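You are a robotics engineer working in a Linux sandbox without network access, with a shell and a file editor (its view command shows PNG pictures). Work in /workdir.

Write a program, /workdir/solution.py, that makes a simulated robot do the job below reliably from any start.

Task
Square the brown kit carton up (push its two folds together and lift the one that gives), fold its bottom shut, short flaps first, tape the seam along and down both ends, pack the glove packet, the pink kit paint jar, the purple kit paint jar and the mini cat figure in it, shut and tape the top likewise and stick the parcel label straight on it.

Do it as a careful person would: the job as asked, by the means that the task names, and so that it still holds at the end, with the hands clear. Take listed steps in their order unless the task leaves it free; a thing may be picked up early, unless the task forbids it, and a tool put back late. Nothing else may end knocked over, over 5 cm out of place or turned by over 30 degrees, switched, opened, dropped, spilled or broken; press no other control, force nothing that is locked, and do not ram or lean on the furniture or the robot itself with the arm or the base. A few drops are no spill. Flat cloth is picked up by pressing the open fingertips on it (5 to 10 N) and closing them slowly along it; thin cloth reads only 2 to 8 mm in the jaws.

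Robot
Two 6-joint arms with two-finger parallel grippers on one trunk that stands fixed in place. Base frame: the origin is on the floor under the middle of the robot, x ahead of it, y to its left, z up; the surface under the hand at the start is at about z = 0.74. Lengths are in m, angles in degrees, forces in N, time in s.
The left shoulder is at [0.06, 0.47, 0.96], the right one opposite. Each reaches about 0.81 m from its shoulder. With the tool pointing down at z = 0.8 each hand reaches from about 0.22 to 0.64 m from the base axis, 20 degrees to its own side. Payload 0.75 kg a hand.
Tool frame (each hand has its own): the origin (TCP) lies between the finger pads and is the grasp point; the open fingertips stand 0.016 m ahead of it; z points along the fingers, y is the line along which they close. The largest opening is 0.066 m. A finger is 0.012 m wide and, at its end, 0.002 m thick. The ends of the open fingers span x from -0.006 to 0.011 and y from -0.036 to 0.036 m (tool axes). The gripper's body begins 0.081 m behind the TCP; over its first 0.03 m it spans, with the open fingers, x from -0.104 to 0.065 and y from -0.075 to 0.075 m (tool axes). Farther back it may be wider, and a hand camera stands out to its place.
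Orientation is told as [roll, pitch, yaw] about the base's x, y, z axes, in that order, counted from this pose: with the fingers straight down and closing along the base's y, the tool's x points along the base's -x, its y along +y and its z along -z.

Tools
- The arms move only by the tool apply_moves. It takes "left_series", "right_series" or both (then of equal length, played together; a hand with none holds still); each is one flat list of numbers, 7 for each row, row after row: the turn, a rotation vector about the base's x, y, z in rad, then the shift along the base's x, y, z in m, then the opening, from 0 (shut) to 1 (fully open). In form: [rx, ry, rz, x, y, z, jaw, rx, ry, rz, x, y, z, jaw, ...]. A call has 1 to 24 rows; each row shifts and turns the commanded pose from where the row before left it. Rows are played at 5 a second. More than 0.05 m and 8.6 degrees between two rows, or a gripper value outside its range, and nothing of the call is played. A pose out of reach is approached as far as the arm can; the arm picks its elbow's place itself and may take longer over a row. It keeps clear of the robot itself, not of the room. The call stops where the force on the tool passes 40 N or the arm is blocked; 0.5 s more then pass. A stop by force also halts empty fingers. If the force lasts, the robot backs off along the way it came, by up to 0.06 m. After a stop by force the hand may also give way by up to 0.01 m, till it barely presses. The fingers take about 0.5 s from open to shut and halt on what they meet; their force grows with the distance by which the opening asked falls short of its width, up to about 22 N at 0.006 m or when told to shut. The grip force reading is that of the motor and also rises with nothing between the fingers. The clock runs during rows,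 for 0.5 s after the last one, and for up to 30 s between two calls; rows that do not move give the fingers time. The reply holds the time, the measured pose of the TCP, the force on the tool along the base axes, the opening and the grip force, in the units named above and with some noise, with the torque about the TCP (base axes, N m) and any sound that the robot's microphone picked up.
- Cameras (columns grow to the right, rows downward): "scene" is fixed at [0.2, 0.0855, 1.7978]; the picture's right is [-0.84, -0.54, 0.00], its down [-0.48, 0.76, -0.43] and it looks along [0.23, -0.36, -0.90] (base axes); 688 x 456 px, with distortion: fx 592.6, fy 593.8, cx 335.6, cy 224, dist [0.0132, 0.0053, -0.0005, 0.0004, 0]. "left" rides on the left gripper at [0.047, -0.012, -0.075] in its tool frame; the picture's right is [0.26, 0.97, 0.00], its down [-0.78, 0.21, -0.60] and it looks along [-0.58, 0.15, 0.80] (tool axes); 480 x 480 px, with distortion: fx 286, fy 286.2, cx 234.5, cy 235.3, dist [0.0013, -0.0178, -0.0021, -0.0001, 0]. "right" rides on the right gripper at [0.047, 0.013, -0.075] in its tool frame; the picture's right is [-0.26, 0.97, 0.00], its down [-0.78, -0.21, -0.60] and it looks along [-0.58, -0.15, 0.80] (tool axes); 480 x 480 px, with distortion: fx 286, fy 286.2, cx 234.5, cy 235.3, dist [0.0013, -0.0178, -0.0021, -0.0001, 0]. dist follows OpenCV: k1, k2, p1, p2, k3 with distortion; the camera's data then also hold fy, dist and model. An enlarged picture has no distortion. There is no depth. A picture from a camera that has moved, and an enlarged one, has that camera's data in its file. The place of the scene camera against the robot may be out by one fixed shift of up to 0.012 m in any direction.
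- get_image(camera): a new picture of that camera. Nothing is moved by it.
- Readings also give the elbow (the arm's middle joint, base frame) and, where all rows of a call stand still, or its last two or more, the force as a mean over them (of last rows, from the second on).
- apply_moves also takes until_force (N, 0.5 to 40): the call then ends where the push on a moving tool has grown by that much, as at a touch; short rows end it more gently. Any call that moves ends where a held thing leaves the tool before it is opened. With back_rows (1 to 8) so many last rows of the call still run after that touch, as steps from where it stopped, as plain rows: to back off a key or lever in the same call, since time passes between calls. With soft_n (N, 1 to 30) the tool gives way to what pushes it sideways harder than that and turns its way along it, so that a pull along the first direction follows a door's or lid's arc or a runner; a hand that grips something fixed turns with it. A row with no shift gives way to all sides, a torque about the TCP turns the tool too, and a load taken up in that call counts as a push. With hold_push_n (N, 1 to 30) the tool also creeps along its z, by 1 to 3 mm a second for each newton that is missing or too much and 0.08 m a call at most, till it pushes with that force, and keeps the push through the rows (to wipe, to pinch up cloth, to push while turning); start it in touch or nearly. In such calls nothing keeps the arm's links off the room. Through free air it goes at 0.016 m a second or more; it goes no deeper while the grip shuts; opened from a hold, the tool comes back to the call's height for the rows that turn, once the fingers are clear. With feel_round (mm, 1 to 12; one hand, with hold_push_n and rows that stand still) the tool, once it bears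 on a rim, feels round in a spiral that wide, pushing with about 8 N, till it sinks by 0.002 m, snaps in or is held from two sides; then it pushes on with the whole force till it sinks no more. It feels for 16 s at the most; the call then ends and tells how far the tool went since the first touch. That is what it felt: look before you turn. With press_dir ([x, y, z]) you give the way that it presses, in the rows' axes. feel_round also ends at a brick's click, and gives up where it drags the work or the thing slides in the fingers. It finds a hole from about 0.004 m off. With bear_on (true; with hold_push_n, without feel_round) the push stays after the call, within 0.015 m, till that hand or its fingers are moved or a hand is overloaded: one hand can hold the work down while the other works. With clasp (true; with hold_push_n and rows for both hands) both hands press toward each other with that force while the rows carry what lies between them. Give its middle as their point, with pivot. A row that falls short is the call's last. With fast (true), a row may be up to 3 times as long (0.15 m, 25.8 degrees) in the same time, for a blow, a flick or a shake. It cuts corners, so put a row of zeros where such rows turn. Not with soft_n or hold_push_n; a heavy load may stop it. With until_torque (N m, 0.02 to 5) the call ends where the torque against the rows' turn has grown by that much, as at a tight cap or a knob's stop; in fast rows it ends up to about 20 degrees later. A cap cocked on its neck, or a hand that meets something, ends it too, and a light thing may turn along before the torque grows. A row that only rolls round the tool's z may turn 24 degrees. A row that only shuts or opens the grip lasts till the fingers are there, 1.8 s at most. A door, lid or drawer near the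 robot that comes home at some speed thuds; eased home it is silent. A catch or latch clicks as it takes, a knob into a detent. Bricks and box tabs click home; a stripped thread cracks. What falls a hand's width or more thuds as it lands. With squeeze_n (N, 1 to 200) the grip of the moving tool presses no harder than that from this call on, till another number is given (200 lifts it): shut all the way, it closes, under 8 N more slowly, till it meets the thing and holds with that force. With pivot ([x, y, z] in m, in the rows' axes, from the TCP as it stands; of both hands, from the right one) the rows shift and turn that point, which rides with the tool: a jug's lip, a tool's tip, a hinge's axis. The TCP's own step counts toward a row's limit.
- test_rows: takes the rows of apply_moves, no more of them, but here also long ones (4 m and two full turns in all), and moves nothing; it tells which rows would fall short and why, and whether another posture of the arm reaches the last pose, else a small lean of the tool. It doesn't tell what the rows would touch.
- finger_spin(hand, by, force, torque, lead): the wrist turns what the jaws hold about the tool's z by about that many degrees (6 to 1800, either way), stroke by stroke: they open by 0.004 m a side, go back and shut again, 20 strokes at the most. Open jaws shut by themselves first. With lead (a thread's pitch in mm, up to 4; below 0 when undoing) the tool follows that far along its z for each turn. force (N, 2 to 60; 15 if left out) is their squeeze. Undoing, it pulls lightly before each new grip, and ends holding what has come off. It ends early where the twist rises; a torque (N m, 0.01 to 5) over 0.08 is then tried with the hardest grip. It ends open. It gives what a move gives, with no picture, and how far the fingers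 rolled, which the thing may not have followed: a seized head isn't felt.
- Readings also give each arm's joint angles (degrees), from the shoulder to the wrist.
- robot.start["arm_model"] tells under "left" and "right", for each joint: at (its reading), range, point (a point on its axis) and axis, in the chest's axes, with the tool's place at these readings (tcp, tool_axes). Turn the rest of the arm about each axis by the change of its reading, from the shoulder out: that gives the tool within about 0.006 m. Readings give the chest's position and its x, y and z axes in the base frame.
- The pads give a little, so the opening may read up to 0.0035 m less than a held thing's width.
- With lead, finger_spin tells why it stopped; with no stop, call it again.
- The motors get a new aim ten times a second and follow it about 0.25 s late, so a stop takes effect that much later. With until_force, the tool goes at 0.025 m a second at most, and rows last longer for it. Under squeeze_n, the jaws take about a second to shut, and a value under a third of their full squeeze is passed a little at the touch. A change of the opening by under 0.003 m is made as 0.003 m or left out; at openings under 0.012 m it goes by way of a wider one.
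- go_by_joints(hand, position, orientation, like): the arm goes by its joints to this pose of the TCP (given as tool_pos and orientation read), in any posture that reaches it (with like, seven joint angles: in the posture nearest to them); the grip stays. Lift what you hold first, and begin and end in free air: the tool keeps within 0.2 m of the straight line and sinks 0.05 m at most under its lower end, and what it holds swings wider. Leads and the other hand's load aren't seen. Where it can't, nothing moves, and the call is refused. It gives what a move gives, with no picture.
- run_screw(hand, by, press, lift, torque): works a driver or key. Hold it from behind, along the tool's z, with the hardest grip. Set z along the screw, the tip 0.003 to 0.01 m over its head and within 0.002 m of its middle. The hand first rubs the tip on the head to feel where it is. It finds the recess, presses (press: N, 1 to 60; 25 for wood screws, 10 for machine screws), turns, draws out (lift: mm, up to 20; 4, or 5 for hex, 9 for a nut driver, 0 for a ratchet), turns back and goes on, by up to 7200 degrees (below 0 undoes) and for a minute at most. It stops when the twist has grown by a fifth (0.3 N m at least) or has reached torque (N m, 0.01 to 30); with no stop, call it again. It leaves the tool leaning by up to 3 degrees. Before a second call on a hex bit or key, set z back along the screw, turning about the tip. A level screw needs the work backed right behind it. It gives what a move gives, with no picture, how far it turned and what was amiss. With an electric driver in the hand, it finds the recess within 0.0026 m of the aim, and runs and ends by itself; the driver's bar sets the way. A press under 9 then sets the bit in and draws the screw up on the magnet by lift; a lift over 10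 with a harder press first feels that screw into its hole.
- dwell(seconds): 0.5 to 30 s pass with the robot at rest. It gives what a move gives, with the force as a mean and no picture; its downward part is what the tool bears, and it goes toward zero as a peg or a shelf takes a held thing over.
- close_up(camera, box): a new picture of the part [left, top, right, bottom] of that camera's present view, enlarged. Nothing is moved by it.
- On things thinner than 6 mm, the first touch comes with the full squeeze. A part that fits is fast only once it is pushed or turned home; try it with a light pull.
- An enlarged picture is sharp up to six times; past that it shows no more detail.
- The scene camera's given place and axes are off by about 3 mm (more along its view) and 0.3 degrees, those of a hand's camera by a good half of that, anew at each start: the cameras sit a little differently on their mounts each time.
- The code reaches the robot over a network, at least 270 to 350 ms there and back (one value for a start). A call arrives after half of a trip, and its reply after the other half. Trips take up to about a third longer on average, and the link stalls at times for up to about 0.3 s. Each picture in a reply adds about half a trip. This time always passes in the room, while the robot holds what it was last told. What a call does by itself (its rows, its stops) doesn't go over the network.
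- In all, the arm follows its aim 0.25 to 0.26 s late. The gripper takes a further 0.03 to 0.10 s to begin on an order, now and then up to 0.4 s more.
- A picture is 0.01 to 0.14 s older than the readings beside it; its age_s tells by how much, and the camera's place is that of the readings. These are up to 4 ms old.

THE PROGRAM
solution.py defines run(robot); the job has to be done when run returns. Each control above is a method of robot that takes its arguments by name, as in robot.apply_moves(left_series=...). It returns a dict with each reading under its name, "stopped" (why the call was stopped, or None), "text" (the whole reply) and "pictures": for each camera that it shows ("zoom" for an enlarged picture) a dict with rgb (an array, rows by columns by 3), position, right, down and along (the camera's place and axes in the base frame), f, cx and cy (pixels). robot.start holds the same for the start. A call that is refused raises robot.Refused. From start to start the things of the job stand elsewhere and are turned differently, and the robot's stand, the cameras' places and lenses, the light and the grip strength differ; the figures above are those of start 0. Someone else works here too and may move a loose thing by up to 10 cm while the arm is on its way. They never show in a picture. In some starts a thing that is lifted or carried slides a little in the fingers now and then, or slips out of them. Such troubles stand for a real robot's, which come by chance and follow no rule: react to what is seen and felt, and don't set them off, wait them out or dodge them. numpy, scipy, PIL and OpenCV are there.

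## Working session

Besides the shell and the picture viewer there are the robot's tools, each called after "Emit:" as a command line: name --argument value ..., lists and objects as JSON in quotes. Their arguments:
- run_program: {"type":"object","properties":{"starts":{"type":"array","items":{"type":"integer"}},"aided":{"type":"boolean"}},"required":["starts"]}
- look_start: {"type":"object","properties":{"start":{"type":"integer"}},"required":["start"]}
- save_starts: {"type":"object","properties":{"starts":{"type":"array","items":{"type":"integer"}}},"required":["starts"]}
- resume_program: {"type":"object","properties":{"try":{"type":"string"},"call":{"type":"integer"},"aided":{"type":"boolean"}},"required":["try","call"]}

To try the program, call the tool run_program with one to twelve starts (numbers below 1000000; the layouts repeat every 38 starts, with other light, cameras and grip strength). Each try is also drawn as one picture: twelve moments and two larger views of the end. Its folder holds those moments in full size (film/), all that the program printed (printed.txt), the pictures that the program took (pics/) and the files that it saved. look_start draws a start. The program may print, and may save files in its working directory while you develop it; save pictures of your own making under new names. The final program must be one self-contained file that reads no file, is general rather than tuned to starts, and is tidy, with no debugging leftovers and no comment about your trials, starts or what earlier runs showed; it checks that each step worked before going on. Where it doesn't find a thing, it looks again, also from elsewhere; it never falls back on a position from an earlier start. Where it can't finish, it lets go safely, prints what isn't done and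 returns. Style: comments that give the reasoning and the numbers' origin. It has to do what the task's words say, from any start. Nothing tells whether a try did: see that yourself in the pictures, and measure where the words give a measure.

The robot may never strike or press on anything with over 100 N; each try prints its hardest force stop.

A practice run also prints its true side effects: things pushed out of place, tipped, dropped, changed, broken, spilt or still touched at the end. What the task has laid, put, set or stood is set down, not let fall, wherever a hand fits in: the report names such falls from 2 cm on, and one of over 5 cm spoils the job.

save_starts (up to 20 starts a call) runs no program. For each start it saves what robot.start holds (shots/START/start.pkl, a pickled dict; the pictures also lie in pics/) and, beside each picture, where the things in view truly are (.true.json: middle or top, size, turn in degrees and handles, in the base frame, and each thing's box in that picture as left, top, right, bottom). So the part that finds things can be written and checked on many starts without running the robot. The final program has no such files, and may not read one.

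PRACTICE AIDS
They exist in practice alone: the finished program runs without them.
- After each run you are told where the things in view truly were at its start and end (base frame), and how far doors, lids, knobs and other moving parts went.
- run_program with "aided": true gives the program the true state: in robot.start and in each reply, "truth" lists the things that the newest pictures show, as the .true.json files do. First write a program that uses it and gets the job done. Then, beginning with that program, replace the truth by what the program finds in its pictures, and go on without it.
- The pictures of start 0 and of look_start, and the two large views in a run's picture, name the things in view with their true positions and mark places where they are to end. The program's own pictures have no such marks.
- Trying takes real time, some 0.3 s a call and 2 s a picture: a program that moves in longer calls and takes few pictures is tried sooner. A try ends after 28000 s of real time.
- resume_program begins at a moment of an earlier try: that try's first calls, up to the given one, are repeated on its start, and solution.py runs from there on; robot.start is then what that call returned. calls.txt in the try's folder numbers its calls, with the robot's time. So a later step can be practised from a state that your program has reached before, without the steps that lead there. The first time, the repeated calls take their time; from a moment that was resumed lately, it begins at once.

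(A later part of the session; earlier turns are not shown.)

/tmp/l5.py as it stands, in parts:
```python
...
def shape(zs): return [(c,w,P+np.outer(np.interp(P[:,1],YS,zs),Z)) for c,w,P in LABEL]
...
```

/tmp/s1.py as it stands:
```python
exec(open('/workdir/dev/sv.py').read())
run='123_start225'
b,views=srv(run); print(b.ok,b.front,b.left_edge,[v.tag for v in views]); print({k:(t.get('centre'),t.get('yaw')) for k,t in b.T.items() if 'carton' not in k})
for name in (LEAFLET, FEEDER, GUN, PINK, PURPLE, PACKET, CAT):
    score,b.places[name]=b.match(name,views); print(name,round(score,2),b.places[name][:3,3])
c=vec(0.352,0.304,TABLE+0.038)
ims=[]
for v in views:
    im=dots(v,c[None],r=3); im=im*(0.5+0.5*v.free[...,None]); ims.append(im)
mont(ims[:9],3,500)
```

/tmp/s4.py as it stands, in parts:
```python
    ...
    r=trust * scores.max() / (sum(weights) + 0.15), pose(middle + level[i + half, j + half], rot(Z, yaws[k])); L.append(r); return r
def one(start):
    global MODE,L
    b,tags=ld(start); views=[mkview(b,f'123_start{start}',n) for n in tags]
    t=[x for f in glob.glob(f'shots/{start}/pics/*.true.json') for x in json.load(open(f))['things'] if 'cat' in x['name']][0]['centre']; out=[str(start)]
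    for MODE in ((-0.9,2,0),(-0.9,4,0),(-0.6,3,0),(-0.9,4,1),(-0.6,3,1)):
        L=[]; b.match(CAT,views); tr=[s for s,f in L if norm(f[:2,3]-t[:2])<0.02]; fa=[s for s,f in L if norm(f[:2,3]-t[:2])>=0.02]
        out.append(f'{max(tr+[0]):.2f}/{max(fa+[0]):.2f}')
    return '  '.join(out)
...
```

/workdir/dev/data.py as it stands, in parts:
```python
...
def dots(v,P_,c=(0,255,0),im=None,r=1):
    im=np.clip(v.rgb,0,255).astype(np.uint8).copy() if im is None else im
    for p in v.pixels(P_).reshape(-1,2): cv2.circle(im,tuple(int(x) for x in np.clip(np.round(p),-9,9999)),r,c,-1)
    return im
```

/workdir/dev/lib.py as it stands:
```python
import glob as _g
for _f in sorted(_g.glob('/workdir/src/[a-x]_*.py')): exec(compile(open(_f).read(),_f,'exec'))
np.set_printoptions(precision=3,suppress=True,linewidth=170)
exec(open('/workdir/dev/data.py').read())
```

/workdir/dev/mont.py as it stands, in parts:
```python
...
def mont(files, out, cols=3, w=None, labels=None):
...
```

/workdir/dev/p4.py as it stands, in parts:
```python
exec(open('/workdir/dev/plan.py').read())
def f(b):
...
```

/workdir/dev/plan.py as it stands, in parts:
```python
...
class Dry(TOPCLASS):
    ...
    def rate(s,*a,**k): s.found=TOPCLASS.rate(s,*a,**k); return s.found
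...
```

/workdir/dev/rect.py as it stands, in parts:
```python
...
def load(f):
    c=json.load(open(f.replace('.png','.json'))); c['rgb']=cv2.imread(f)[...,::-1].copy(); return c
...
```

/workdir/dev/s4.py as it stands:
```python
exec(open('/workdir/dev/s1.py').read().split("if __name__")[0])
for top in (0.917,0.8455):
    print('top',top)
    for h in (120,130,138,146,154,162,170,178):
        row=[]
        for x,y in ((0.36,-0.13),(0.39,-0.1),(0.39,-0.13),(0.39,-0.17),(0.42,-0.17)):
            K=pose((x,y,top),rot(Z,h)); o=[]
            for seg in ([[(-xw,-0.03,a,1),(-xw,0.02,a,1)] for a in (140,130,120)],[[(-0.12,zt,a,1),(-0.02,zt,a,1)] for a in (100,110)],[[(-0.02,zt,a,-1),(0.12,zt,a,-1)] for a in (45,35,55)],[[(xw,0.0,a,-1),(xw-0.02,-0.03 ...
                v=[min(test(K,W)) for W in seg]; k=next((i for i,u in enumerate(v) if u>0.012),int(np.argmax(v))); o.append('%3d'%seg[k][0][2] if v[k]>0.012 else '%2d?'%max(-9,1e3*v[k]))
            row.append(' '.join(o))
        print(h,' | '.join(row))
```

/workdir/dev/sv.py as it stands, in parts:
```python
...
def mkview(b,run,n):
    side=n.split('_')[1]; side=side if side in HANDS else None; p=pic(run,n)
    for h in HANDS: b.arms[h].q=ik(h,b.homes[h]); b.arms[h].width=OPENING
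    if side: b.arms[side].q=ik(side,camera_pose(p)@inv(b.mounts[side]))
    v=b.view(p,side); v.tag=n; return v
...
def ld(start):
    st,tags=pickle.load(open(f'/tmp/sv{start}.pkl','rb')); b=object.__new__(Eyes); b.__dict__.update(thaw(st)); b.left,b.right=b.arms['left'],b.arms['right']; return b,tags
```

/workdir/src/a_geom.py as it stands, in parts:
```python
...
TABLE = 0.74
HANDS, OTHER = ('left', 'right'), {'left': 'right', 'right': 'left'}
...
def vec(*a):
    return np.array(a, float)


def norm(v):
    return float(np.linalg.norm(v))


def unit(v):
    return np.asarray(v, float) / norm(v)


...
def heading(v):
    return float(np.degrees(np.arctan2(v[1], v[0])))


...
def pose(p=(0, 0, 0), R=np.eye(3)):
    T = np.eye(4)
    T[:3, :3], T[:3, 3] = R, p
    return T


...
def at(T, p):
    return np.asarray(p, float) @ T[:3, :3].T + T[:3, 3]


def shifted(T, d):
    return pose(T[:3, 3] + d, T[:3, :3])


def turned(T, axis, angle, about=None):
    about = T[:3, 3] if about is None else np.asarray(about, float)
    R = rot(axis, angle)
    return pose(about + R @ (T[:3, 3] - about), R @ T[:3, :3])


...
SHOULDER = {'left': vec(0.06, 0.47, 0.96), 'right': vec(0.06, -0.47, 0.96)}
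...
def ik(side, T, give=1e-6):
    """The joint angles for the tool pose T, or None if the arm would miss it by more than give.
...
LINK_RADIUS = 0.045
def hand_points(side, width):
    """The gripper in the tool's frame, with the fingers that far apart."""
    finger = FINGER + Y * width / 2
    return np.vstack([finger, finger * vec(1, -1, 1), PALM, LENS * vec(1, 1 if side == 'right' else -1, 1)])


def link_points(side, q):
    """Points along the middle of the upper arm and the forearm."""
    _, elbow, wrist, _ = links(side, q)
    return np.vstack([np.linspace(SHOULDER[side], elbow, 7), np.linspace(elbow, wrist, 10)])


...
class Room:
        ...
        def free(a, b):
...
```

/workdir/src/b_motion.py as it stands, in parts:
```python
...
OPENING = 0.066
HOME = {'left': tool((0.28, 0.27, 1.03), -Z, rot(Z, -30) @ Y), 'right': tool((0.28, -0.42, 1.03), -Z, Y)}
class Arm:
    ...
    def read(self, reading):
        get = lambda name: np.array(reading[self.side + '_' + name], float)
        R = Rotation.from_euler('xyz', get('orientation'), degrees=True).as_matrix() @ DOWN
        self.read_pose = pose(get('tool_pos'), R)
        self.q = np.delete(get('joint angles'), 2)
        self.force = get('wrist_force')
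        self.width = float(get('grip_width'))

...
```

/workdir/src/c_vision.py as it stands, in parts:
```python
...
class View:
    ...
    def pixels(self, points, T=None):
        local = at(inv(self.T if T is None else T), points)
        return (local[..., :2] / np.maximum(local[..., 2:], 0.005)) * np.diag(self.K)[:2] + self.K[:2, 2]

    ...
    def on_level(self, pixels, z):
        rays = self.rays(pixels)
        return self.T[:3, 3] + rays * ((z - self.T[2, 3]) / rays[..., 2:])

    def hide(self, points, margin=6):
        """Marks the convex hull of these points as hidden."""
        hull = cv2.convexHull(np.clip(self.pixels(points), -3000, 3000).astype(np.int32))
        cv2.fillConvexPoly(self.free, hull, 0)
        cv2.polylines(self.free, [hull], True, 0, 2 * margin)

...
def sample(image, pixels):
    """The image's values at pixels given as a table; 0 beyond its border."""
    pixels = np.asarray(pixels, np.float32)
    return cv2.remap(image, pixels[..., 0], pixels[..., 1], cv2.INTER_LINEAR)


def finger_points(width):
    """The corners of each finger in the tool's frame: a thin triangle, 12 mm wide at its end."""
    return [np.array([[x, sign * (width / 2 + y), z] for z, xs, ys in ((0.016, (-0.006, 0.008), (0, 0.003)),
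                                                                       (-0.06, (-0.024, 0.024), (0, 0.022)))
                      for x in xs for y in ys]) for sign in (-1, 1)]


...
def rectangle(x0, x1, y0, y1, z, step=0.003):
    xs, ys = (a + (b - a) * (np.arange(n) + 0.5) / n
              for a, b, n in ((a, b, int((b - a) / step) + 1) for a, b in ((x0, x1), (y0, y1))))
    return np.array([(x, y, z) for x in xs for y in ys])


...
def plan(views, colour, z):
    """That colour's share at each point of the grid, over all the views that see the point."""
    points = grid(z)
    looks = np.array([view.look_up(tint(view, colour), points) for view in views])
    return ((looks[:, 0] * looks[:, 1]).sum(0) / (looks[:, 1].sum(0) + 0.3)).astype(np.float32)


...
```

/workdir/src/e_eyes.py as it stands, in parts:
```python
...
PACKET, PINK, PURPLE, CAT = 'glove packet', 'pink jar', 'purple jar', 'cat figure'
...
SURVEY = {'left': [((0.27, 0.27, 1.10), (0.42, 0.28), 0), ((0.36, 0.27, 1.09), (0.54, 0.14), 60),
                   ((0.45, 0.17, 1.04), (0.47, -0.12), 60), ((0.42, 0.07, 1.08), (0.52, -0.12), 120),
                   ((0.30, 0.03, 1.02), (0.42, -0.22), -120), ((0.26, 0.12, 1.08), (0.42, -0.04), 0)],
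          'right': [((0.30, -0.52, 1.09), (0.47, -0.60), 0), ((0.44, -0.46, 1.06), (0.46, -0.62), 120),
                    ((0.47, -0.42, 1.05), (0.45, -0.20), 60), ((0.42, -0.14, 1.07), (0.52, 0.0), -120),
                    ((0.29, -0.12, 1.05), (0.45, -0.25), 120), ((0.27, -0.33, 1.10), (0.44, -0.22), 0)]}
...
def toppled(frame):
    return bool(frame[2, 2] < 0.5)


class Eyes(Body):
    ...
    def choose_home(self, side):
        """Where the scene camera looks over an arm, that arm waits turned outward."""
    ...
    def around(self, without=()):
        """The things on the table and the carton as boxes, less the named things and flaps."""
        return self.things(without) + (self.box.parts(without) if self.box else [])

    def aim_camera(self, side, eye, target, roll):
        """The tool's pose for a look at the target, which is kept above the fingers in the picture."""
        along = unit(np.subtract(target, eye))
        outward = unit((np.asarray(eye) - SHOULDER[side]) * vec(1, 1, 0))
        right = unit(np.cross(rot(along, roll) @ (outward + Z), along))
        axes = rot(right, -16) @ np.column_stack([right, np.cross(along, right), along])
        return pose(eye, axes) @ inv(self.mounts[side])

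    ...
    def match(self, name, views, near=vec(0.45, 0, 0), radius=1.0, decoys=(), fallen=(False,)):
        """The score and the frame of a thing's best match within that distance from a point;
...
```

View /workdir/v/a.png

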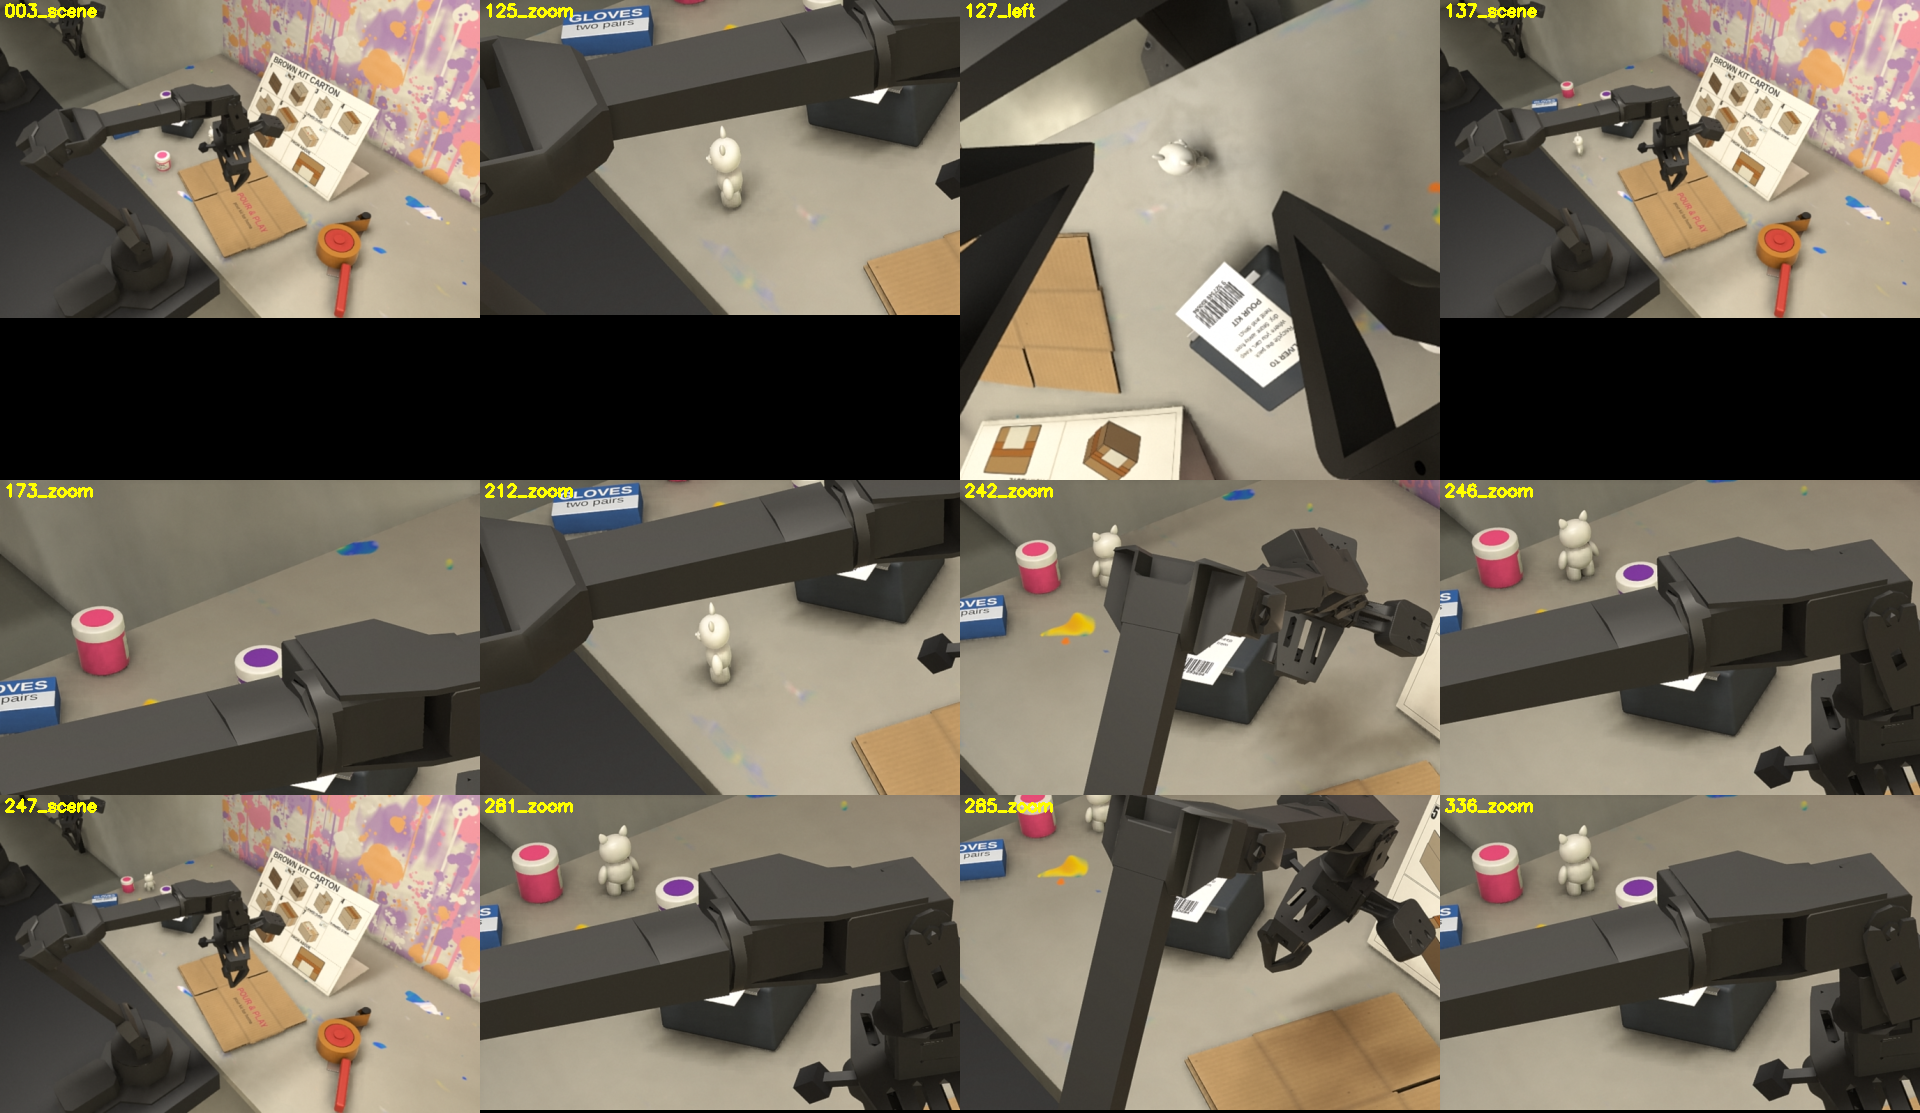

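```bash
cd /workdir && cat > /tmp/h1.py <<'EOF'
exec(open('/workdir/dev/sv.py').read())
cams={}
for f in glob.glob('shots/*/pics/000_scene.json')+glob.glob('runs/12*/pics/000_scene.json'):
    n=int(re.findall(r'(?:shots/|start)(\d+)/',f)[0]); cams[n]=np.array(json.load(open(f))['position'])
print(len(cams))
work=np.array(list(product(np.arange(0.26, 0.6, 0.03), np.arange(-0.28, 0.06, 0.03), (TABLE, 0.86,0.98))))
feed=np.array(list(product(np.arange(0.45, 0.66, 0.03), np.arange(0.06, 0.3, 0.03), (0.815,))))
def hidden(side,T,cam,P_):
    tree=cKDTree(at(T,hand_points(side,OPENING))); t2=cKDTree(link_points(side,ik(side,T)))
    L=np.linspace(P_,cam,60); return ((tree.query(L)[0].min(0)<0.012)|(t2.query(L)[0].min(0)<LINK_RADIUS)).mean()
for n,c in sorted(cams.items()):
    class R: pass
    b=object.__new__(Eyes); b.overhead=R; R.T=pose(c); out=[]
    for h in HANDS:
        T=b.choose_home(h); w,f=hidden(h,T,c,work),hidden(h,T,c,feed); out.append((round(heading(T[:3,3]-SHOULDER[h])-heading(HOME[h][:3,3]-SHOULDER[h])),round(w,2),round(f,2)))
    if max(out[0][1:]+out[1][1:])>0.02: print(n,c,*[(a,float(b),float(c)) for a,b,c in out])
pickle.dump(cams,open('/tmp/cams.pkl','wb'))
EOF
python3 /tmp/h1.py; sed -n 95,279p src/a_geom.py
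```

```text
65
3 [0.19  0.093 1.729] (0, 0.0, 0.03) (0, 0.0, 0.0)
6 [0.135 0.14  1.846] (0, 0.0, 0.08) (0, 0.0, 0.0)
8 [-0.076  0.147  2.267] (0, 0.0, 0.11) (0, 0.0, 0.0)
21 [-0.041  0.585  1.757] (25, 0.0, 0.58) (0, 0.0, 0.0)
22 [0.124 0.214 2.115] (0, 0.0, 0.05) (0, 0.0, 0.0)
25 [0.2   0.153 1.823] (0, 0.0, 0.03) (0, 0.0, 0.0)
30 [-0.149  0.362  1.921] (0, 0.0, 0.5) (0, 0.0, 0.0)
34 [-0.082 -0.013  2.099] (0, 0.0, 0.03) (0, 0.0, 0.0)
55 [0.231 0.19  1.732] (0, 0.0, 0.03) (0, 0.0, 0.0)
123 [-0.275  0.573  2.226] (25, 0.0, 0.2) (0, 0.0, 0.0)
147 [0.056 0.056 2.131] (0, 0.0, 0.05) (0, 0.0, 0.0)
150 [0.217 0.143 1.798] (0, 0.0, 0.03) (0, 0.0, 0.0)
220 [-0.144 -1.044  1.677] (0, 0.0, 0.0) (-25, 0.6, 0.58)
223 [-0.113  0.004  2.081] (0, 0.0, 0.03) (0, 0.0, 0.0)
225 [0.227 0.175 1.786] (0, 0.0, 0.03) (0, 0.0, 0.0)
    z = unit(z)
    y = unit(y - z * (z @ y))
    return pose(p, np.column_stack([np.cross(y, z), y, z]))


def fingers(tip, z, y):
    """The same for the point between the fingertips, which is 16 mm ahead of the TCP."""
    T = tool(tip, z, y)
    return shifted(T, -T[:3, :3] @ vec(0.003, 0, 0.016))


def turn_between(A, B):
    """The rotation vector, in rad about the base's axes, that takes pose A to pose B."""
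    return Rotation.from_matrix(B[:3, :3] @ A[:3, :3].T).as_rotvec()


def between(A, B, share):
    R = spin(share * np.degrees(turn_between(A, B))) @ A[:3, :3]
    return pose(A[:3, 3] + share * (B[:3, 3] - A[:3, 3]), R)


# ---------------------------------------------------------------- the arms
# Link lengths and joint ranges are those of robot.start["arm_model"]. Its third joint is
# fixed, which leaves six; the left arm is the mirror image of the right one.

SHOULDER = {'left': vec(0.06, 0.47, 0.96), 'right': vec(0.06, -0.47, 0.96)}
MIRROR = {'left': vec(-1, 1, 1, -1, 1, -1), 'right': np.ones(6)}
UPPER_ARM, FOREARM, HAND = np.hypot(0.3, 0.06), 0.3, 0.2
CRANK = np.degrees(np.arctan2(0.06, 0.3))
LOWEST = vec(-175, -104, 2, -175, -105, -175)
HIGHEST = vec(175, 70, 178, 175, 126, 175)


def links(side, q):
    """The tool's pose, the elbow, the wrist and the six joint axes at the joint angles q."""
    q = q * MIRROR[side]
    waist = rot(Z, q[0])
    elbow = SHOULDER[side] + waist @ rot(Y, q[1] + CRANK)[:, 2] * UPPER_ARM
    fore = waist @ rot(Y, q[1] + q[2])
    wrist = elbow + fore[:, 2] * FOREARM
    rolled = fore @ rot(Z, q[3])
    R = rolled @ rot(Y, q[4]) @ rot(Z, q[5])
    axes = np.array([Z, waist[:, 1], waist[:, 1], fore[:, 2], rolled[:, 1], R[:, 2]])
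    return pose(wrist + R[:, 2] * HAND, R), elbow, wrist, axes * MIRROR[side][:, None]


def fk(side, q):
    return links(side, q)[0]


def ik(side, T, give=1e-6):
    """The joint angles for the tool pose T, or None if the arm would miss it by more than give.
    The wrist is always bent the same way, since rows can't take it through its straight pose."""
    w = T[:3, 3] - HAND * T[:3, 2] - SHOULDER[side]
    out = np.hypot(w[0], w[1])
    c = np.clip((w @ w - UPPER_ARM ** 2 - FOREARM ** 2) / (2 * UPPER_ARM * FOREARM), -1, 0.97)
    lean = heading([w[2], out]) - heading([UPPER_ARM + FOREARM * c, FOREARM * np.sqrt(1 - c * c)])
    lean = min(lean, HIGHEST[1] + CRANK - 1e-6)
    fore = vec(w[2] - UPPER_ARM * cos(lean), out - UPPER_ARM * sin(lean))
    pitch = heading(fore) % 360
    M = (rot(Z, heading(w)) @ rot(Y, pitch)).T @ T[:3, :3]
    wrist = heading(M[:, 2]), np.degrees(np.arccos(np.clip(M[2, 2], -1, 1))), heading([-M[2, 0], M[2, 1]])
    q = vec(heading(w), lean - CRANK, pitch - lean + CRANK, *wrist) * MIRROR[side]
    return q if abs(norm(fore) - FOREARM) < give and (q >= LOWEST).all() and (q <= HIGHEST).all() else None


# ---------------------------------------------------------------- room to move
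# The hand is taken as points on a few solids, measured in the scene camera's pictures and
# checked against the gripper's given size. Everything else is taken as boxes.


def solid(near, far, step=0.009):
    """Points on the skin between two rectangles (z, x from, x to, y from, y to) across the tool."""
    points = []
    count = int(abs(near[0] - far[0]) / step) + 2
    for k, (z, x0, x1, y0, y1) in enumerate(np.linspace(near, far, count)):
        xs, ys = (np.linspace(a, b, int(abs(b - a) / step) + 2) for a, b in ((x0, x1), (y0, y1)))
        points += [(x, y, z) for x in xs for y in ys if k in (0, count - 1) or x in (x0, x1) or y in (y0, y1)]
    return np.array(points)


FINGER = np.vstack([solid((0.016, -0.0015, 0.008, 0, 0.002), (-0.04, -0.023, 0.022, 0, 0.022)),
                    solid((-0.048, -0.023, 0.022, 0, 0.023), (-0.081, -0.022, 0.014, 0, 0.028), 0.014)])
PALM = np.vstack([solid((-0.081, -0.028, 0.01, -0.075, 0.075), (-0.106, -0.028, 0.01, -0.075, 0.075), 0.012),
                  solid((-0.083, -0.035, 0.02, -0.03, 0.03), (-0.2, -0.025, 0.025, -0.03, 0.03), 0.018),
                  solid((-0.097, -0.104, -0.075, -0.022, 0.022), (-0.135, -0.095, -0.03, -0.022, 0.022), 0.014)])
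LENS = solid((-0.072, 0.043, 0.06, 0.005, 0.024), (-0.092, 0.04, 0.065, 0.005, 0.024), 0.01)
LINK_RADIUS = 0.045


def hand_points(side, width):
    """The gripper in the tool's frame, with the fingers that far apart."""
    finger = FINGER + Y * width / 2
    return np.vstack([finger, finger * vec(1, -1, 1), PALM, LENS * vec(1, 1 if side == 'right' else -1, 1)])


def link_points(side, q):
    """Points along the middle of the upper arm and the forearm."""
    _, elbow, wrist, _ = links(side, q)
    return np.vstack([np.linspace(SHOULDER[side], elbow, 7), np.linspace(elbow, wrist, 10)])


def gap(points, boxes):
    """The least distance from the points to boxes given as (pose, size); below 0 inside one."""
    least = 0.1
    middle = points.mean(0)
    spread = np.sqrt(((points - middle) ** 2).sum(1).max())
    for T, size in boxes:
        half = np.asarray(size) / 2
        if (np.abs((middle - T[:3, 3]) @ T[:3, :3]) - half).max() - spread < least:
            d = np.abs((points - T[:3, 3]) @ T[:3, :3]) - half
            d = d[d.max(1) < max(least, 0)]
            if len(d):
                least = min(least, (np.linalg.norm(np.maximum(d, 0), axis=1) + np.minimum(d.max(1), 0)).min())
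    return least


def slack(side, q):
    """How far an arm is from stretching, from its joints' ends and from a straight wrist, where
    it would have to whirl. One degree counts as 2 mm."""
    stretch = norm(links(side, q)[2] - SHOULDER[side])
    return min(0.595 - stretch, 0.002 * min(np.minimum(q - LOWEST, HIGHEST - q).min(), q[4] - 8))


# The table, at its largest, and the arms' platform.
FURNITURE = [(pose((0.65, 0, TABLE - 0.1)), (1.0, 3.0, 0.2)), (pose((-0.04, 0, 0.635)), (0.446, 1.3, 0.4))]


class Room:
    """What one arm has to keep clear of: the furniture, some boxes and the other arm."""

    def __init__(self, arm, other, boxes, width, beside=None):
        self.arm, self.boxes = arm, FURNITURE + list(boxes)
        self.points = np.vstack([hand_points(arm.side, width), arm.load])
        track = [other.aim] if beside is None else [other.joints_for(T) for T in beside]
        points = np.vstack([hand_points(other.side, other.width), other.load])
        self.hand = cKDTree(np.vstack([at(other.true_pose(q), points) for q in track]))
        self.limb = cKDTree(np.vstack([link_points(other.side, q + other.zero) for q in track]))

    def clearance(self, q):
        points = at(self.arm.true_pose(q), self.points)
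        limb = link_points(self.arm.side, q + self.arm.zero)
        near = lambda tree, some: tree.query(some, distance_upper_bound=0.15)[0].min()
        # Both arms may be out of place, so they keep 8 mm more from each other than from things.
        arms = min(near(self.hand, points[::4]), near(self.limb, limb) - 2 * LINK_RADIUS,
                   min(near(self.limb, points[::4]), near(self.hand, limb)) - LINK_RADIUS) - 0.008
        return min(arms, gap(points, self.boxes), gap(limb[4:], self.boxes) - LINK_RADIUS)

    def route(self, start, goal):
        """Joint angles to pass on the way, found by growing a random tree from either end."""
        ends = [(q, self.clearance(q)) for q in (start, goal)]

        def free(a, b):
            count = int(np.abs(b - a).max() / 2.5) + 2
            for k in sorted(range(1, count + 1), key=lambda k: -(k & -k)):
                q = a + (b - a) * k / count
                # 25 mm in the open, less where the way begins or ends close to something.
                need = min([0.025] + [had - 0.003 + 0.001 * np.abs(q - end).max() for end, had in ends])
                if self.clearance(q) < need:
                    return False
            return True

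        if free(start, goal):
            return [goal]
        random = np.random.default_rng(0)
        trees = [[start]], [[goal]]
        for n in range(400):
            scatter = min(6 + n / 4, 35)
            via = start + (goal - start) * random.uniform(-0.1, 1.1)
            via = via + scatter * (random.normal(size=6) * vec(0.6, 0.6, 0.6, 1, 1, 1) - vec(0, 0.6, 0, 0, 0, 0))
            via = np.clip(via, np.maximum(LOWEST, vec(-175, -80, 20, -175, 12, -175)), HIGHEST - 5)
            if self.clearance(via) < 0.025:
                continue
            joined = []
            for tree in trees:
                nearest = sorted(tree[1:], key=lambda way: np.abs(way[-1] - via).sum())[:2]
                joined.append(next((way for way in tree[:1] + nearest if free(way[-1], via)), None))
            if all(way is not None for way in joined):
                return joined[0][1:] + [via] + joined[1][::-1]
            for tree, way in zip(trees, joined):
                if way is not None:
                    tree.append(way + [via])
        raise Trouble(f'the {self.arm.side} hand finds no free way')
```

```bash
cd /workdir && cat > /tmp/h2.py <<'EOF'
exec(open('/workdir/dev/sv.py').read())
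cams=pickle.load(open('/tmp/cams.pkl','rb')); c0=vec(0.45,-0.15,0.74)
L=sorted((round(heading(c-c0)%360),round(np.degrees(np.arcsin(unit(c-c0)[2]))),round(float(norm(c-c0)),1),n) for n,c in cams.items())
print(' '.join(f'{a}/{e}/{d}' for a,e,d,n in L))
work=np.array(list(product(np.arange(0.26, 0.6, 0.03), np.arange(-0.28, 0.06, 0.03), (TABLE, 0.86,0.98))))
feed=np.array(list(product(np.arange(0.45, 0.66, 0.03), np.arange(0.06, 0.3, 0.03), (0.815,))))
def hidden(side,T,cam,P_):
    tree=cKDTree(at(T,hand_points(side,OPENING))); t2=cKDTree(link_points(side,ik(side,T)))
    L=np.linspace(P_,cam,60); return ((tree.query(L,distance_upper_bound=.1)[0].min(0)<0.012)|(t2.query(L,distance_upper_bound=.1)[0].min(0)<LINK_RADIUS)).mean()
c=cams[220]; R=[]
for turn,out,up in product(range(-125,51,25),(0,0.1,0.2,0.28),(-0.08,0,0.1)):
    T=turned(shifted(HOME['right'],vec(out,0,up)),Z,turn,SHOULDER['right']); q=ik('right',T)
    if q is not None: R.append((round(hidden('right',T,c,work),2),round(hidden('right',T,c,feed),2),turn,out,up,T[:3,3],q.round()))
for r in sorted(R,key=lambda r:r[0]+0.3*r[1])[:25]: print(*r)
EOF
python3 /tmp/h2.py
```

```text
95/45/1.0 111/66/1.3 115/65/1.1 116/70/1.1 119/67/1.3 119/78/1.1 123/68/1.1 123/74/1.1 124/49/1.3 124/69/1.1 127/75/1.3 128/76/1.1 129/70/1.2 129/71/1.1 129/72/1.0 129/75/1.0 132/70/1.5 135/55/1.8 137/69/1.2 137/70/1.1 137/72/1.1 138/71/1.1 138/72/1.1 138/76/1.1 139/56/1.4 144/74/1.1 144/81/1.0 147/74/1.1 149/72/1.1 149/76/1.1 150/68/1.6 152/72/1.5 154/83/1.0 157/73/1.4 159/74/1.4 162/71/1.1 165/66/1.5 166/68/1.5 168/73/1.2 170/79/1.1 171/68/1.0 172/68/1.1 172/78/1.1 173/77/1.1 177/80/1.1 179/67/1.1 182/74/1.1 182/79/1.1 183/76/1.4 184/70/1.1 189/78/1.1 194/81/1.0 203/73/1.0 213/70/1.1 213/75/1.4 221/74/1.1 226/76/1.0 226/76/1.1 227/72/1.0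 228/70/1.5 236/41/1.4 237/54/1.0 253/54/1.0 254/40/1.0 259/40/1.3
0.0 0.0 -125 0.2 -0.08 [-0.14  -0.843  0.95 ] [-118.   15.   91.    0.   74.    7.]
0.0 0.0 -125 0.2 0.1 [-0.14  -0.843  1.13 ] [-118.   16.   55.    0.  109.    7.]
0.0 0.0 -125 0.28 -0.08 [-0.186 -0.908  0.95 ] [-119.   31.   66.    0.   83.    6.]
0.0 0.0 -125 0.28 0 [-0.186 -0.908  1.03 ] [-119.   31.   51.    0.   98.    6.]
0.01 0.0 -125 0.2 0 [-0.14  -0.843  1.03 ] [-118.   12.   79.    0.   88.    7.]
0.01 0.0 -100 0.28 -0.08 [ 0.022 -0.971  0.95 ] [-94.  31.  66.   0.  83.   6.]
0.01 0.0 -100 0.28 0 [ 0.022 -0.971  1.03 ] [-94.  31.  51.   0.  98.   6.]
0.05 0.0 -125 0.1 -0.08 [-0.083 -0.761  0.95 ] [-116.   -3.  115.    0.   68.    9.]
0.06 0.0 -125 0.1 0 [-0.083 -0.761  1.03 ] [-116.   -6.  103.    0.   83.    9.]
0.06 0.0 -125 0.1 0.1 [-0.083 -0.761  1.13 ] [-116.   -5.   83.    0.  103.    9.]
0.06 0.0 -75 0.28 -0.08 [ 0.238 -0.94   0.95 ] [-69.  31.  66.   0.  83.   6.]
0.06 0.0 -75 0.28 0 [ 0.238 -0.94   1.03 ] [-69.  31.  51.   0.  98.   6.]
0.08 0.0 -125 0 -0.08 [-0.025 -0.679  0.95 ] [-112.  -21.  133.    0.   68.   13.]
0.09 0.0 -125 0 0 [-0.025 -0.679  1.03 ] [-112.  -25.  120.    0.   85.   13.]
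0.1 0.0 -125 0 0.1 [-0.025 -0.679  1.13 ] [-112.  -24.  100.    0.  104.   13.]
0.12 0.0 -100 0.2 -0.08 [ 0.036 -0.892  0.95 ] [-93.  15.  91.   0.  74.   7.]
0.11 0.09 50 0.1 0.1 [ 0.227 -0.193  1.13 ] [ 59.  -5.  83.   0. 103.   9.]
0.14 0.0 -100 0.2 0.1 [ 0.036 -0.892  1.13 ] [-93.  16.  55.   0. 109.   7.]
0.11 0.11 50 0 0.1 [ 0.163 -0.269  1.13 ] [ 63. -24. 100.   0. 104.  13.]
0.13 0.05 50 0.2 0.1 [ 0.292 -0.116  1.13 ] [ 57.  16.  55.   0. 109.   7.]
0.16 0.0 -100 0.2 0 [ 0.036 -0.892  1.03 ] [-93.  12.  79.   0.  88.   7.]
0.18 0.0 -100 0 -0.08 [ 0.071 -0.695  0.95 ] [-87. -21. 133.   0.  68.  13.]
0.18 0.0 -50 0.28 -0.08 [ 0.42  -0.821  0.95 ] [-44.  31.  66.   0.  83.   6.]
0.18 0.0 -50 0.28 0 [ 0.42  -0.821  1.03 ] [-44.  31.  51.   0.  98.   6.]
0.18 0.0 50 0 -0.08 [ 0.163 -0.269  0.95 ] [ 63. -21. 133.   0.  68.  13.]
```

```bash
cd /workdir && python3 - <<'EOF'
s=open('/tmp/s4.py').read()
open('/tmp/mf.py','w').write(s[:s.index('def one(start)')])
EOF
cat > /tmp/s5.py <<'EOF'
exec(open('/tmp/mf.py').read())
b,tags=ld(220); run='123_start220'; ims=[]
for n in (PINK,PURPLE,PACKET): del b.places[n]
V0=[mkview(b,run,n) for n in '125_zoom 127_left 130_left 132_left 134_left'.split()]
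c=V0[0].on_level(np.array(V0[0].free.shape[::-1])/2,TABLE+0.038); print(c)
for grp in ('123_left','125_zoom 127_left 130_left 132_left 134_left','194_zoom 196_left 198_left 201_left 203_left','210_left','226_left'):
    V_=[mkview(b,run,n) for n in grp.split()]; out=[]
    for MODE in (0,(-0.9,4,0)):
        L=[]; s,f=b.match(CAT,V_,c,0.14 if len(V_)>1 else 0.02,fallen=(False,True) if len(V_)>1 else (False,)); out.append(f'{s:.2f} {f[:2,3]} {toppled(f)} '+' '.join(f'{x[0]:.2f}' for x in L))
    print(grp,*out,sep='\n   '); ims+=[dots(v,f[None,:3,3],r=2) for v in V_]
mont(ims[:12],4,440)
EOF
OMP_NUM_THREADS=1 python3 /tmp/s5.py
```

```text
[0.311 0.012 0.778]
123_left
   0.25 [0.331 0.015] False 0.25
   0.20 [ 0.292 -0.007] False 0.20
125_zoom 127_left 130_left 132_left 134_left
   0.24 [ 0.309 -0.011] False 0.24 0.12 0.12 0.11 0.13 0.14 0.12 0.12
   0.24 [ 0.306 -0.008] False 0.24 0.08 0.15 0.10 0.13 0.08 0.10 0.09
194_zoom 196_left 198_left 201_left 203_left
   0.25 [ 0.309 -0.011] False 0.25 0.13 0.10 0.14 0.14 0.15 0.12 0.12
   0.22 [ 0.306 -0.008] False 0.22 0.08 0.11 0.14 0.14 0.08 0.12 0.12
210_left
   0.24 [0.319 0.03 ] False 0.24
   0.18 [ 0.291 -0.004] False 0.18
226_left
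   0.55 [ 0.307 -0.005] False 0.55
   0.55 [ 0.307 -0.005] False 0.55
```

View /workdir/v/a.png

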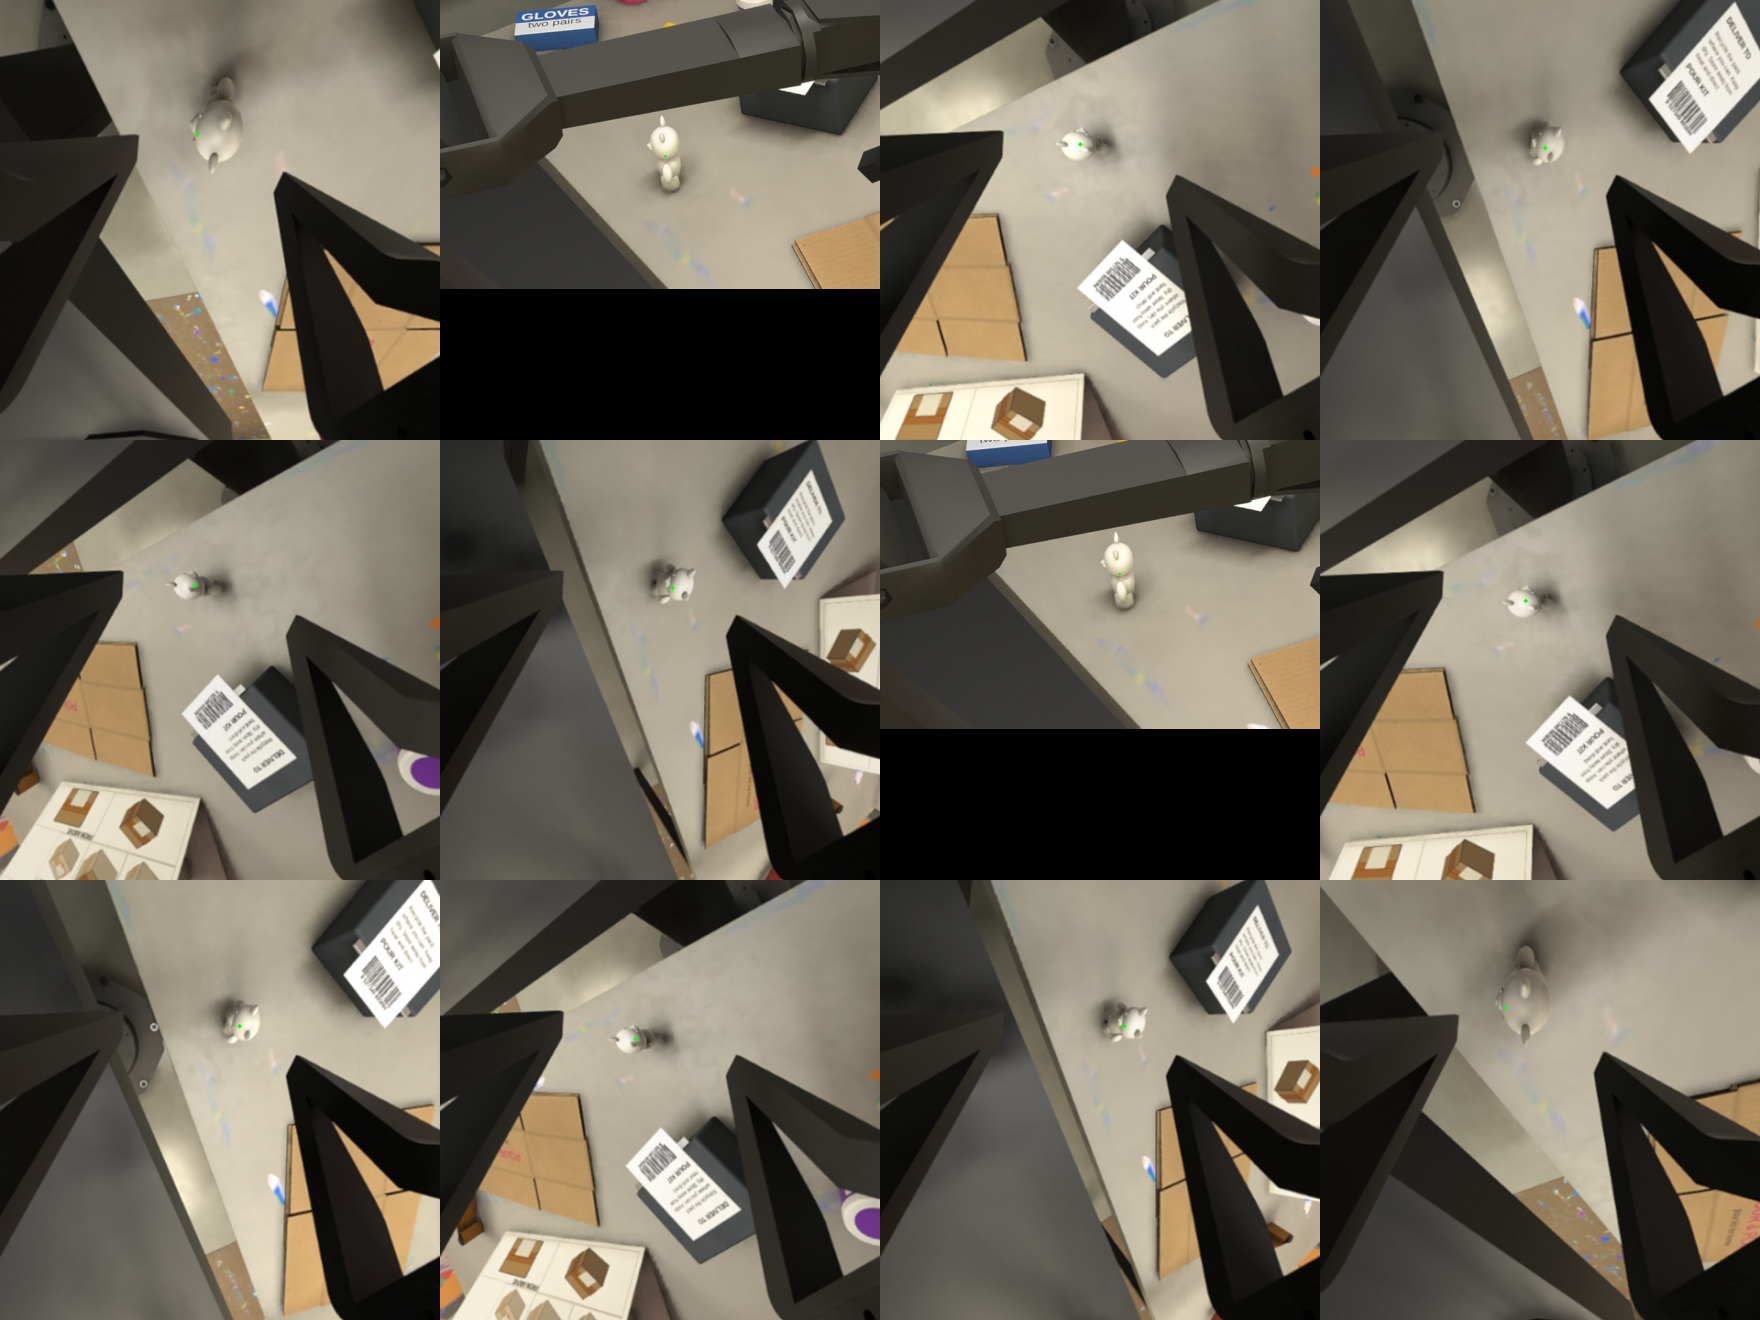

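```bash
cd /workdir && cat > /tmp/c1.py <<'EOF'
exec(open('/workdir/dev/plan.py').read())
b=Dry(35); pts=np.array([(x,y,TABLE+0.038) for x in np.arange(0.25,0.68,0.03) for y in np.arange(0.5,-0.3,-0.04)])
K=np.array([[286,0,234.5],[0,286,235.3],[0,0,1.]])
def cover(side,st):
    eye,target,roll=st; T=b.aim_camera(side,eye,(*target,TABLE),roll); q=ik(side,T)
    if q is None or b.rate(side,[[T]],b.around(),OPENING)[0]<0.02: return None
    v=object.__new__(View); v.K=K; v.T=T@b.mounts[side]; v.free=np.ones((480,480),np.float32)
    for f in finger_points(OPENING): v.hide(at(T,f),8)
    sq=rectangle(-.03,.03,-.03,.03,0,0.012); fr=sample(v.free,v.pixels(pts[:,None]+sq)).mean(1); s=v.T[:3,3]-pts
    return ((fr>0.9)&(s[:,2]/np.linalg.norm(s,axis=1)>0.62)).astype(int)
def show_(c):
    for row in c.reshape(15,-1)[::-1]: print(' '.join(str(x) if x else '.' for x in row))
C=sum(cover(s,st) for s in HANDS for st in SURVEY[s] if cover(s,st) is not None); show_(C)
opts=[((x,y,z),(tx,ty),r) for x in (0.2,0.26,0.32,0.38,0.44) for y in (0.1,0.2,0.3,0.4,0.48) for z in (1.1,1.14) for tx in (0.36,0.44,0.52) for ty in (0.25,0.35) for r in (-120,-60,0,60,120) if norm((x-tx,y-ty))<0.24]
cv=[(o,cover('left',o)) for o in opts]; cv=[x for x in cv if x[1] is not None]; print(len(cv)); W=(pts[:,0]<0.62)*(pts[:,1]<0.47); eyes=[s[0] for s in SURVEY['left']]
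for k in range(3):
    o,c=max((x for x in cv if min(norm(np.subtract(x[0][0],e)) for e in eyes)>0.09),key=lambda x:(np.sqrt(np.minimum(C+x[1],3))*W).sum()); C=C+c; eyes.append(o[0]); print(o, ik('left',b.aim_camera('left',o[0],(*o[1],TABLE),o[2])))
    if k: show_(C)
EOF
python3 /tmp/c1.py
```

```text
. . . . . . 1 2 1 1 2 1 1 . 1 . 2 2 1 1
. . . . . . 2 2 2 4 4 2 1 2 2 2 2 3 2 1
. 1 . . . . 2 2 2 4 4 4 2 4 3 2 4 4 3 2
1 1 . . . . 2 2 3 4 4 6 5 5 4 4 5 4 3 2
1 1 1 . . . 2 2 4 4 4 6 6 6 6 6 6 5 4 2
1 1 1 . . 1 2 2 3 3 4 6 6 8 7 6 8 6 4 4
1 1 1 1 1 1 2 2 3 3 3 5 5 6 7 6 7 6 4 3
1 1 1 1 1 1 2 2 2 3 3 4 5 5 7 7 7 6 4 3
1 1 1 1 1 1 2 2 1 2 2 4 5 6 6 7 7 6 5 3
1 1 1 1 1 1 2 2 1 . 1 4 4 4 6 6 7 6 5 3
. . 1 1 1 1 2 2 . . 2 3 3 4 4 6 6 6 5 4
. . . 1 1 1 1 2 . . 1 3 2 3 4 2 5 5 5 3
. . . . 1 1 1 1 . . 1 2 3 3 2 4 3 4 4 2
. . . . . . 1 1 1 1 1 1 3 3 3 4 4 4 4 1
. . . . . . . 1 1 1 1 1 3 3 4 4 3 3 3 .
836
((0.2, 0.2, 1.14), (0.36, 0.35), 60) [ 74.637   8.938  90.751 -31.553 113.917 -33.207]
((0.32, 0.48, 1.14), (0.36, 0.25), -60) [-18.634  -2.5   103.502  35.481 104.771   0.552]
1 1 1 1 1 1 2 2 1 1 2 1 1 . 1 . 2 2 1 1
1 1 1 1 1 2 4 2 2 4 4 2 1 2 2 2 2 3 2 1
1 2 1 2 2 2 4 2 2 4 4 4 2 4 3 2 4 4 3 2
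2 2 2 2 2 2 3 3 3 4 4 6 5 5 4 4 5 4 3 2
2 3 3 2 2 2 3 3 4 4 4 6 6 6 6 6 6 5 4 2
3 3 3 2 2 3 3 3 3 3 4 6 6 8 7 6 8 6 4 4
3 3 3 3 3 2 3 3 3 3 3 5 5 6 7 6 7 6 4 3
2 3 3 3 3 3 3 3 3 3 3 4 5 5 7 7 7 6 4 3
2 2 3 3 3 3 4 3 2 2 2 5 5 6 6 7 7 6 5 3
2 2 2 3 3 3 4 4 3 2 3 6 5 5 7 6 7 6 5 3
1 1 2 3 3 3 4 4 2 2 4 5 4 5 5 6 6 6 5 4
1 1 1 3 3 3 3 4 2 2 3 5 3 4 5 2 5 5 5 3
1 1 1 2 3 3 3 3 2 2 3 4 4 4 3 4 3 4 4 2
1 1 2 2 2 2 3 3 3 3 3 3 4 4 3 4 4 4 4 1
2 2 2 2 1 2 2 3 3 3 3 3 4 4 4 4 3 3 3 .
((0.44, 0.48, 1.14), (0.44, 0.25), -60) [-12.889  21.618  71.351  37.417 112.8     8.975]
2 2 2 2 2 2 3 3 1 1 2 1 1 . 1 . 2 2 1 1
2 2 2 2 2 3 5 3 2 4 4 2 1 2 2 2 2 3 2 1
2 3 2 3 3 3 5 3 2 4 4 4 2 4 3 2 4 4 3 2
3 3 3 3 3 3 4 4 3 4 4 6 5 5 4 4 5 4 3 2
2 4 4 3 3 3 4 4 4 4 4 6 6 6 6 6 6 5 4 2
3 3 4 3 3 4 4 4 4 3 4 6 6 8 7 6 8 6 4 4
3 3 3 4 4 3 4 4 4 4 4 6 5 6 7 6 7 6 4 3
2 3 3 4 4 4 4 4 4 4 4 5 5 5 7 7 7 6 4 3
2 2 3 4 4 4 5 4 3 3 3 6 5 6 6 7 7 6 5 3
2 2 2 4 4 4 5 5 4 3 4 7 5 5 7 6 7 6 5 3
2 2 3 4 4 4 5 5 3 3 5 6 4 5 5 6 6 6 5 4
2 2 2 4 4 4 4 5 3 3 4 6 3 4 5 2 5 5 5 3
1 2 2 3 4 4 4 4 3 3 4 4 4 4 3 4 3 4 4 2
1 2 3 3 3 3 4 4 4 3 3 3 4 4 3 4 4 4 4 1
2 2 3 3 2 3 3 3 3 3 3 3 4 4 4 4 3 3 3 .
```

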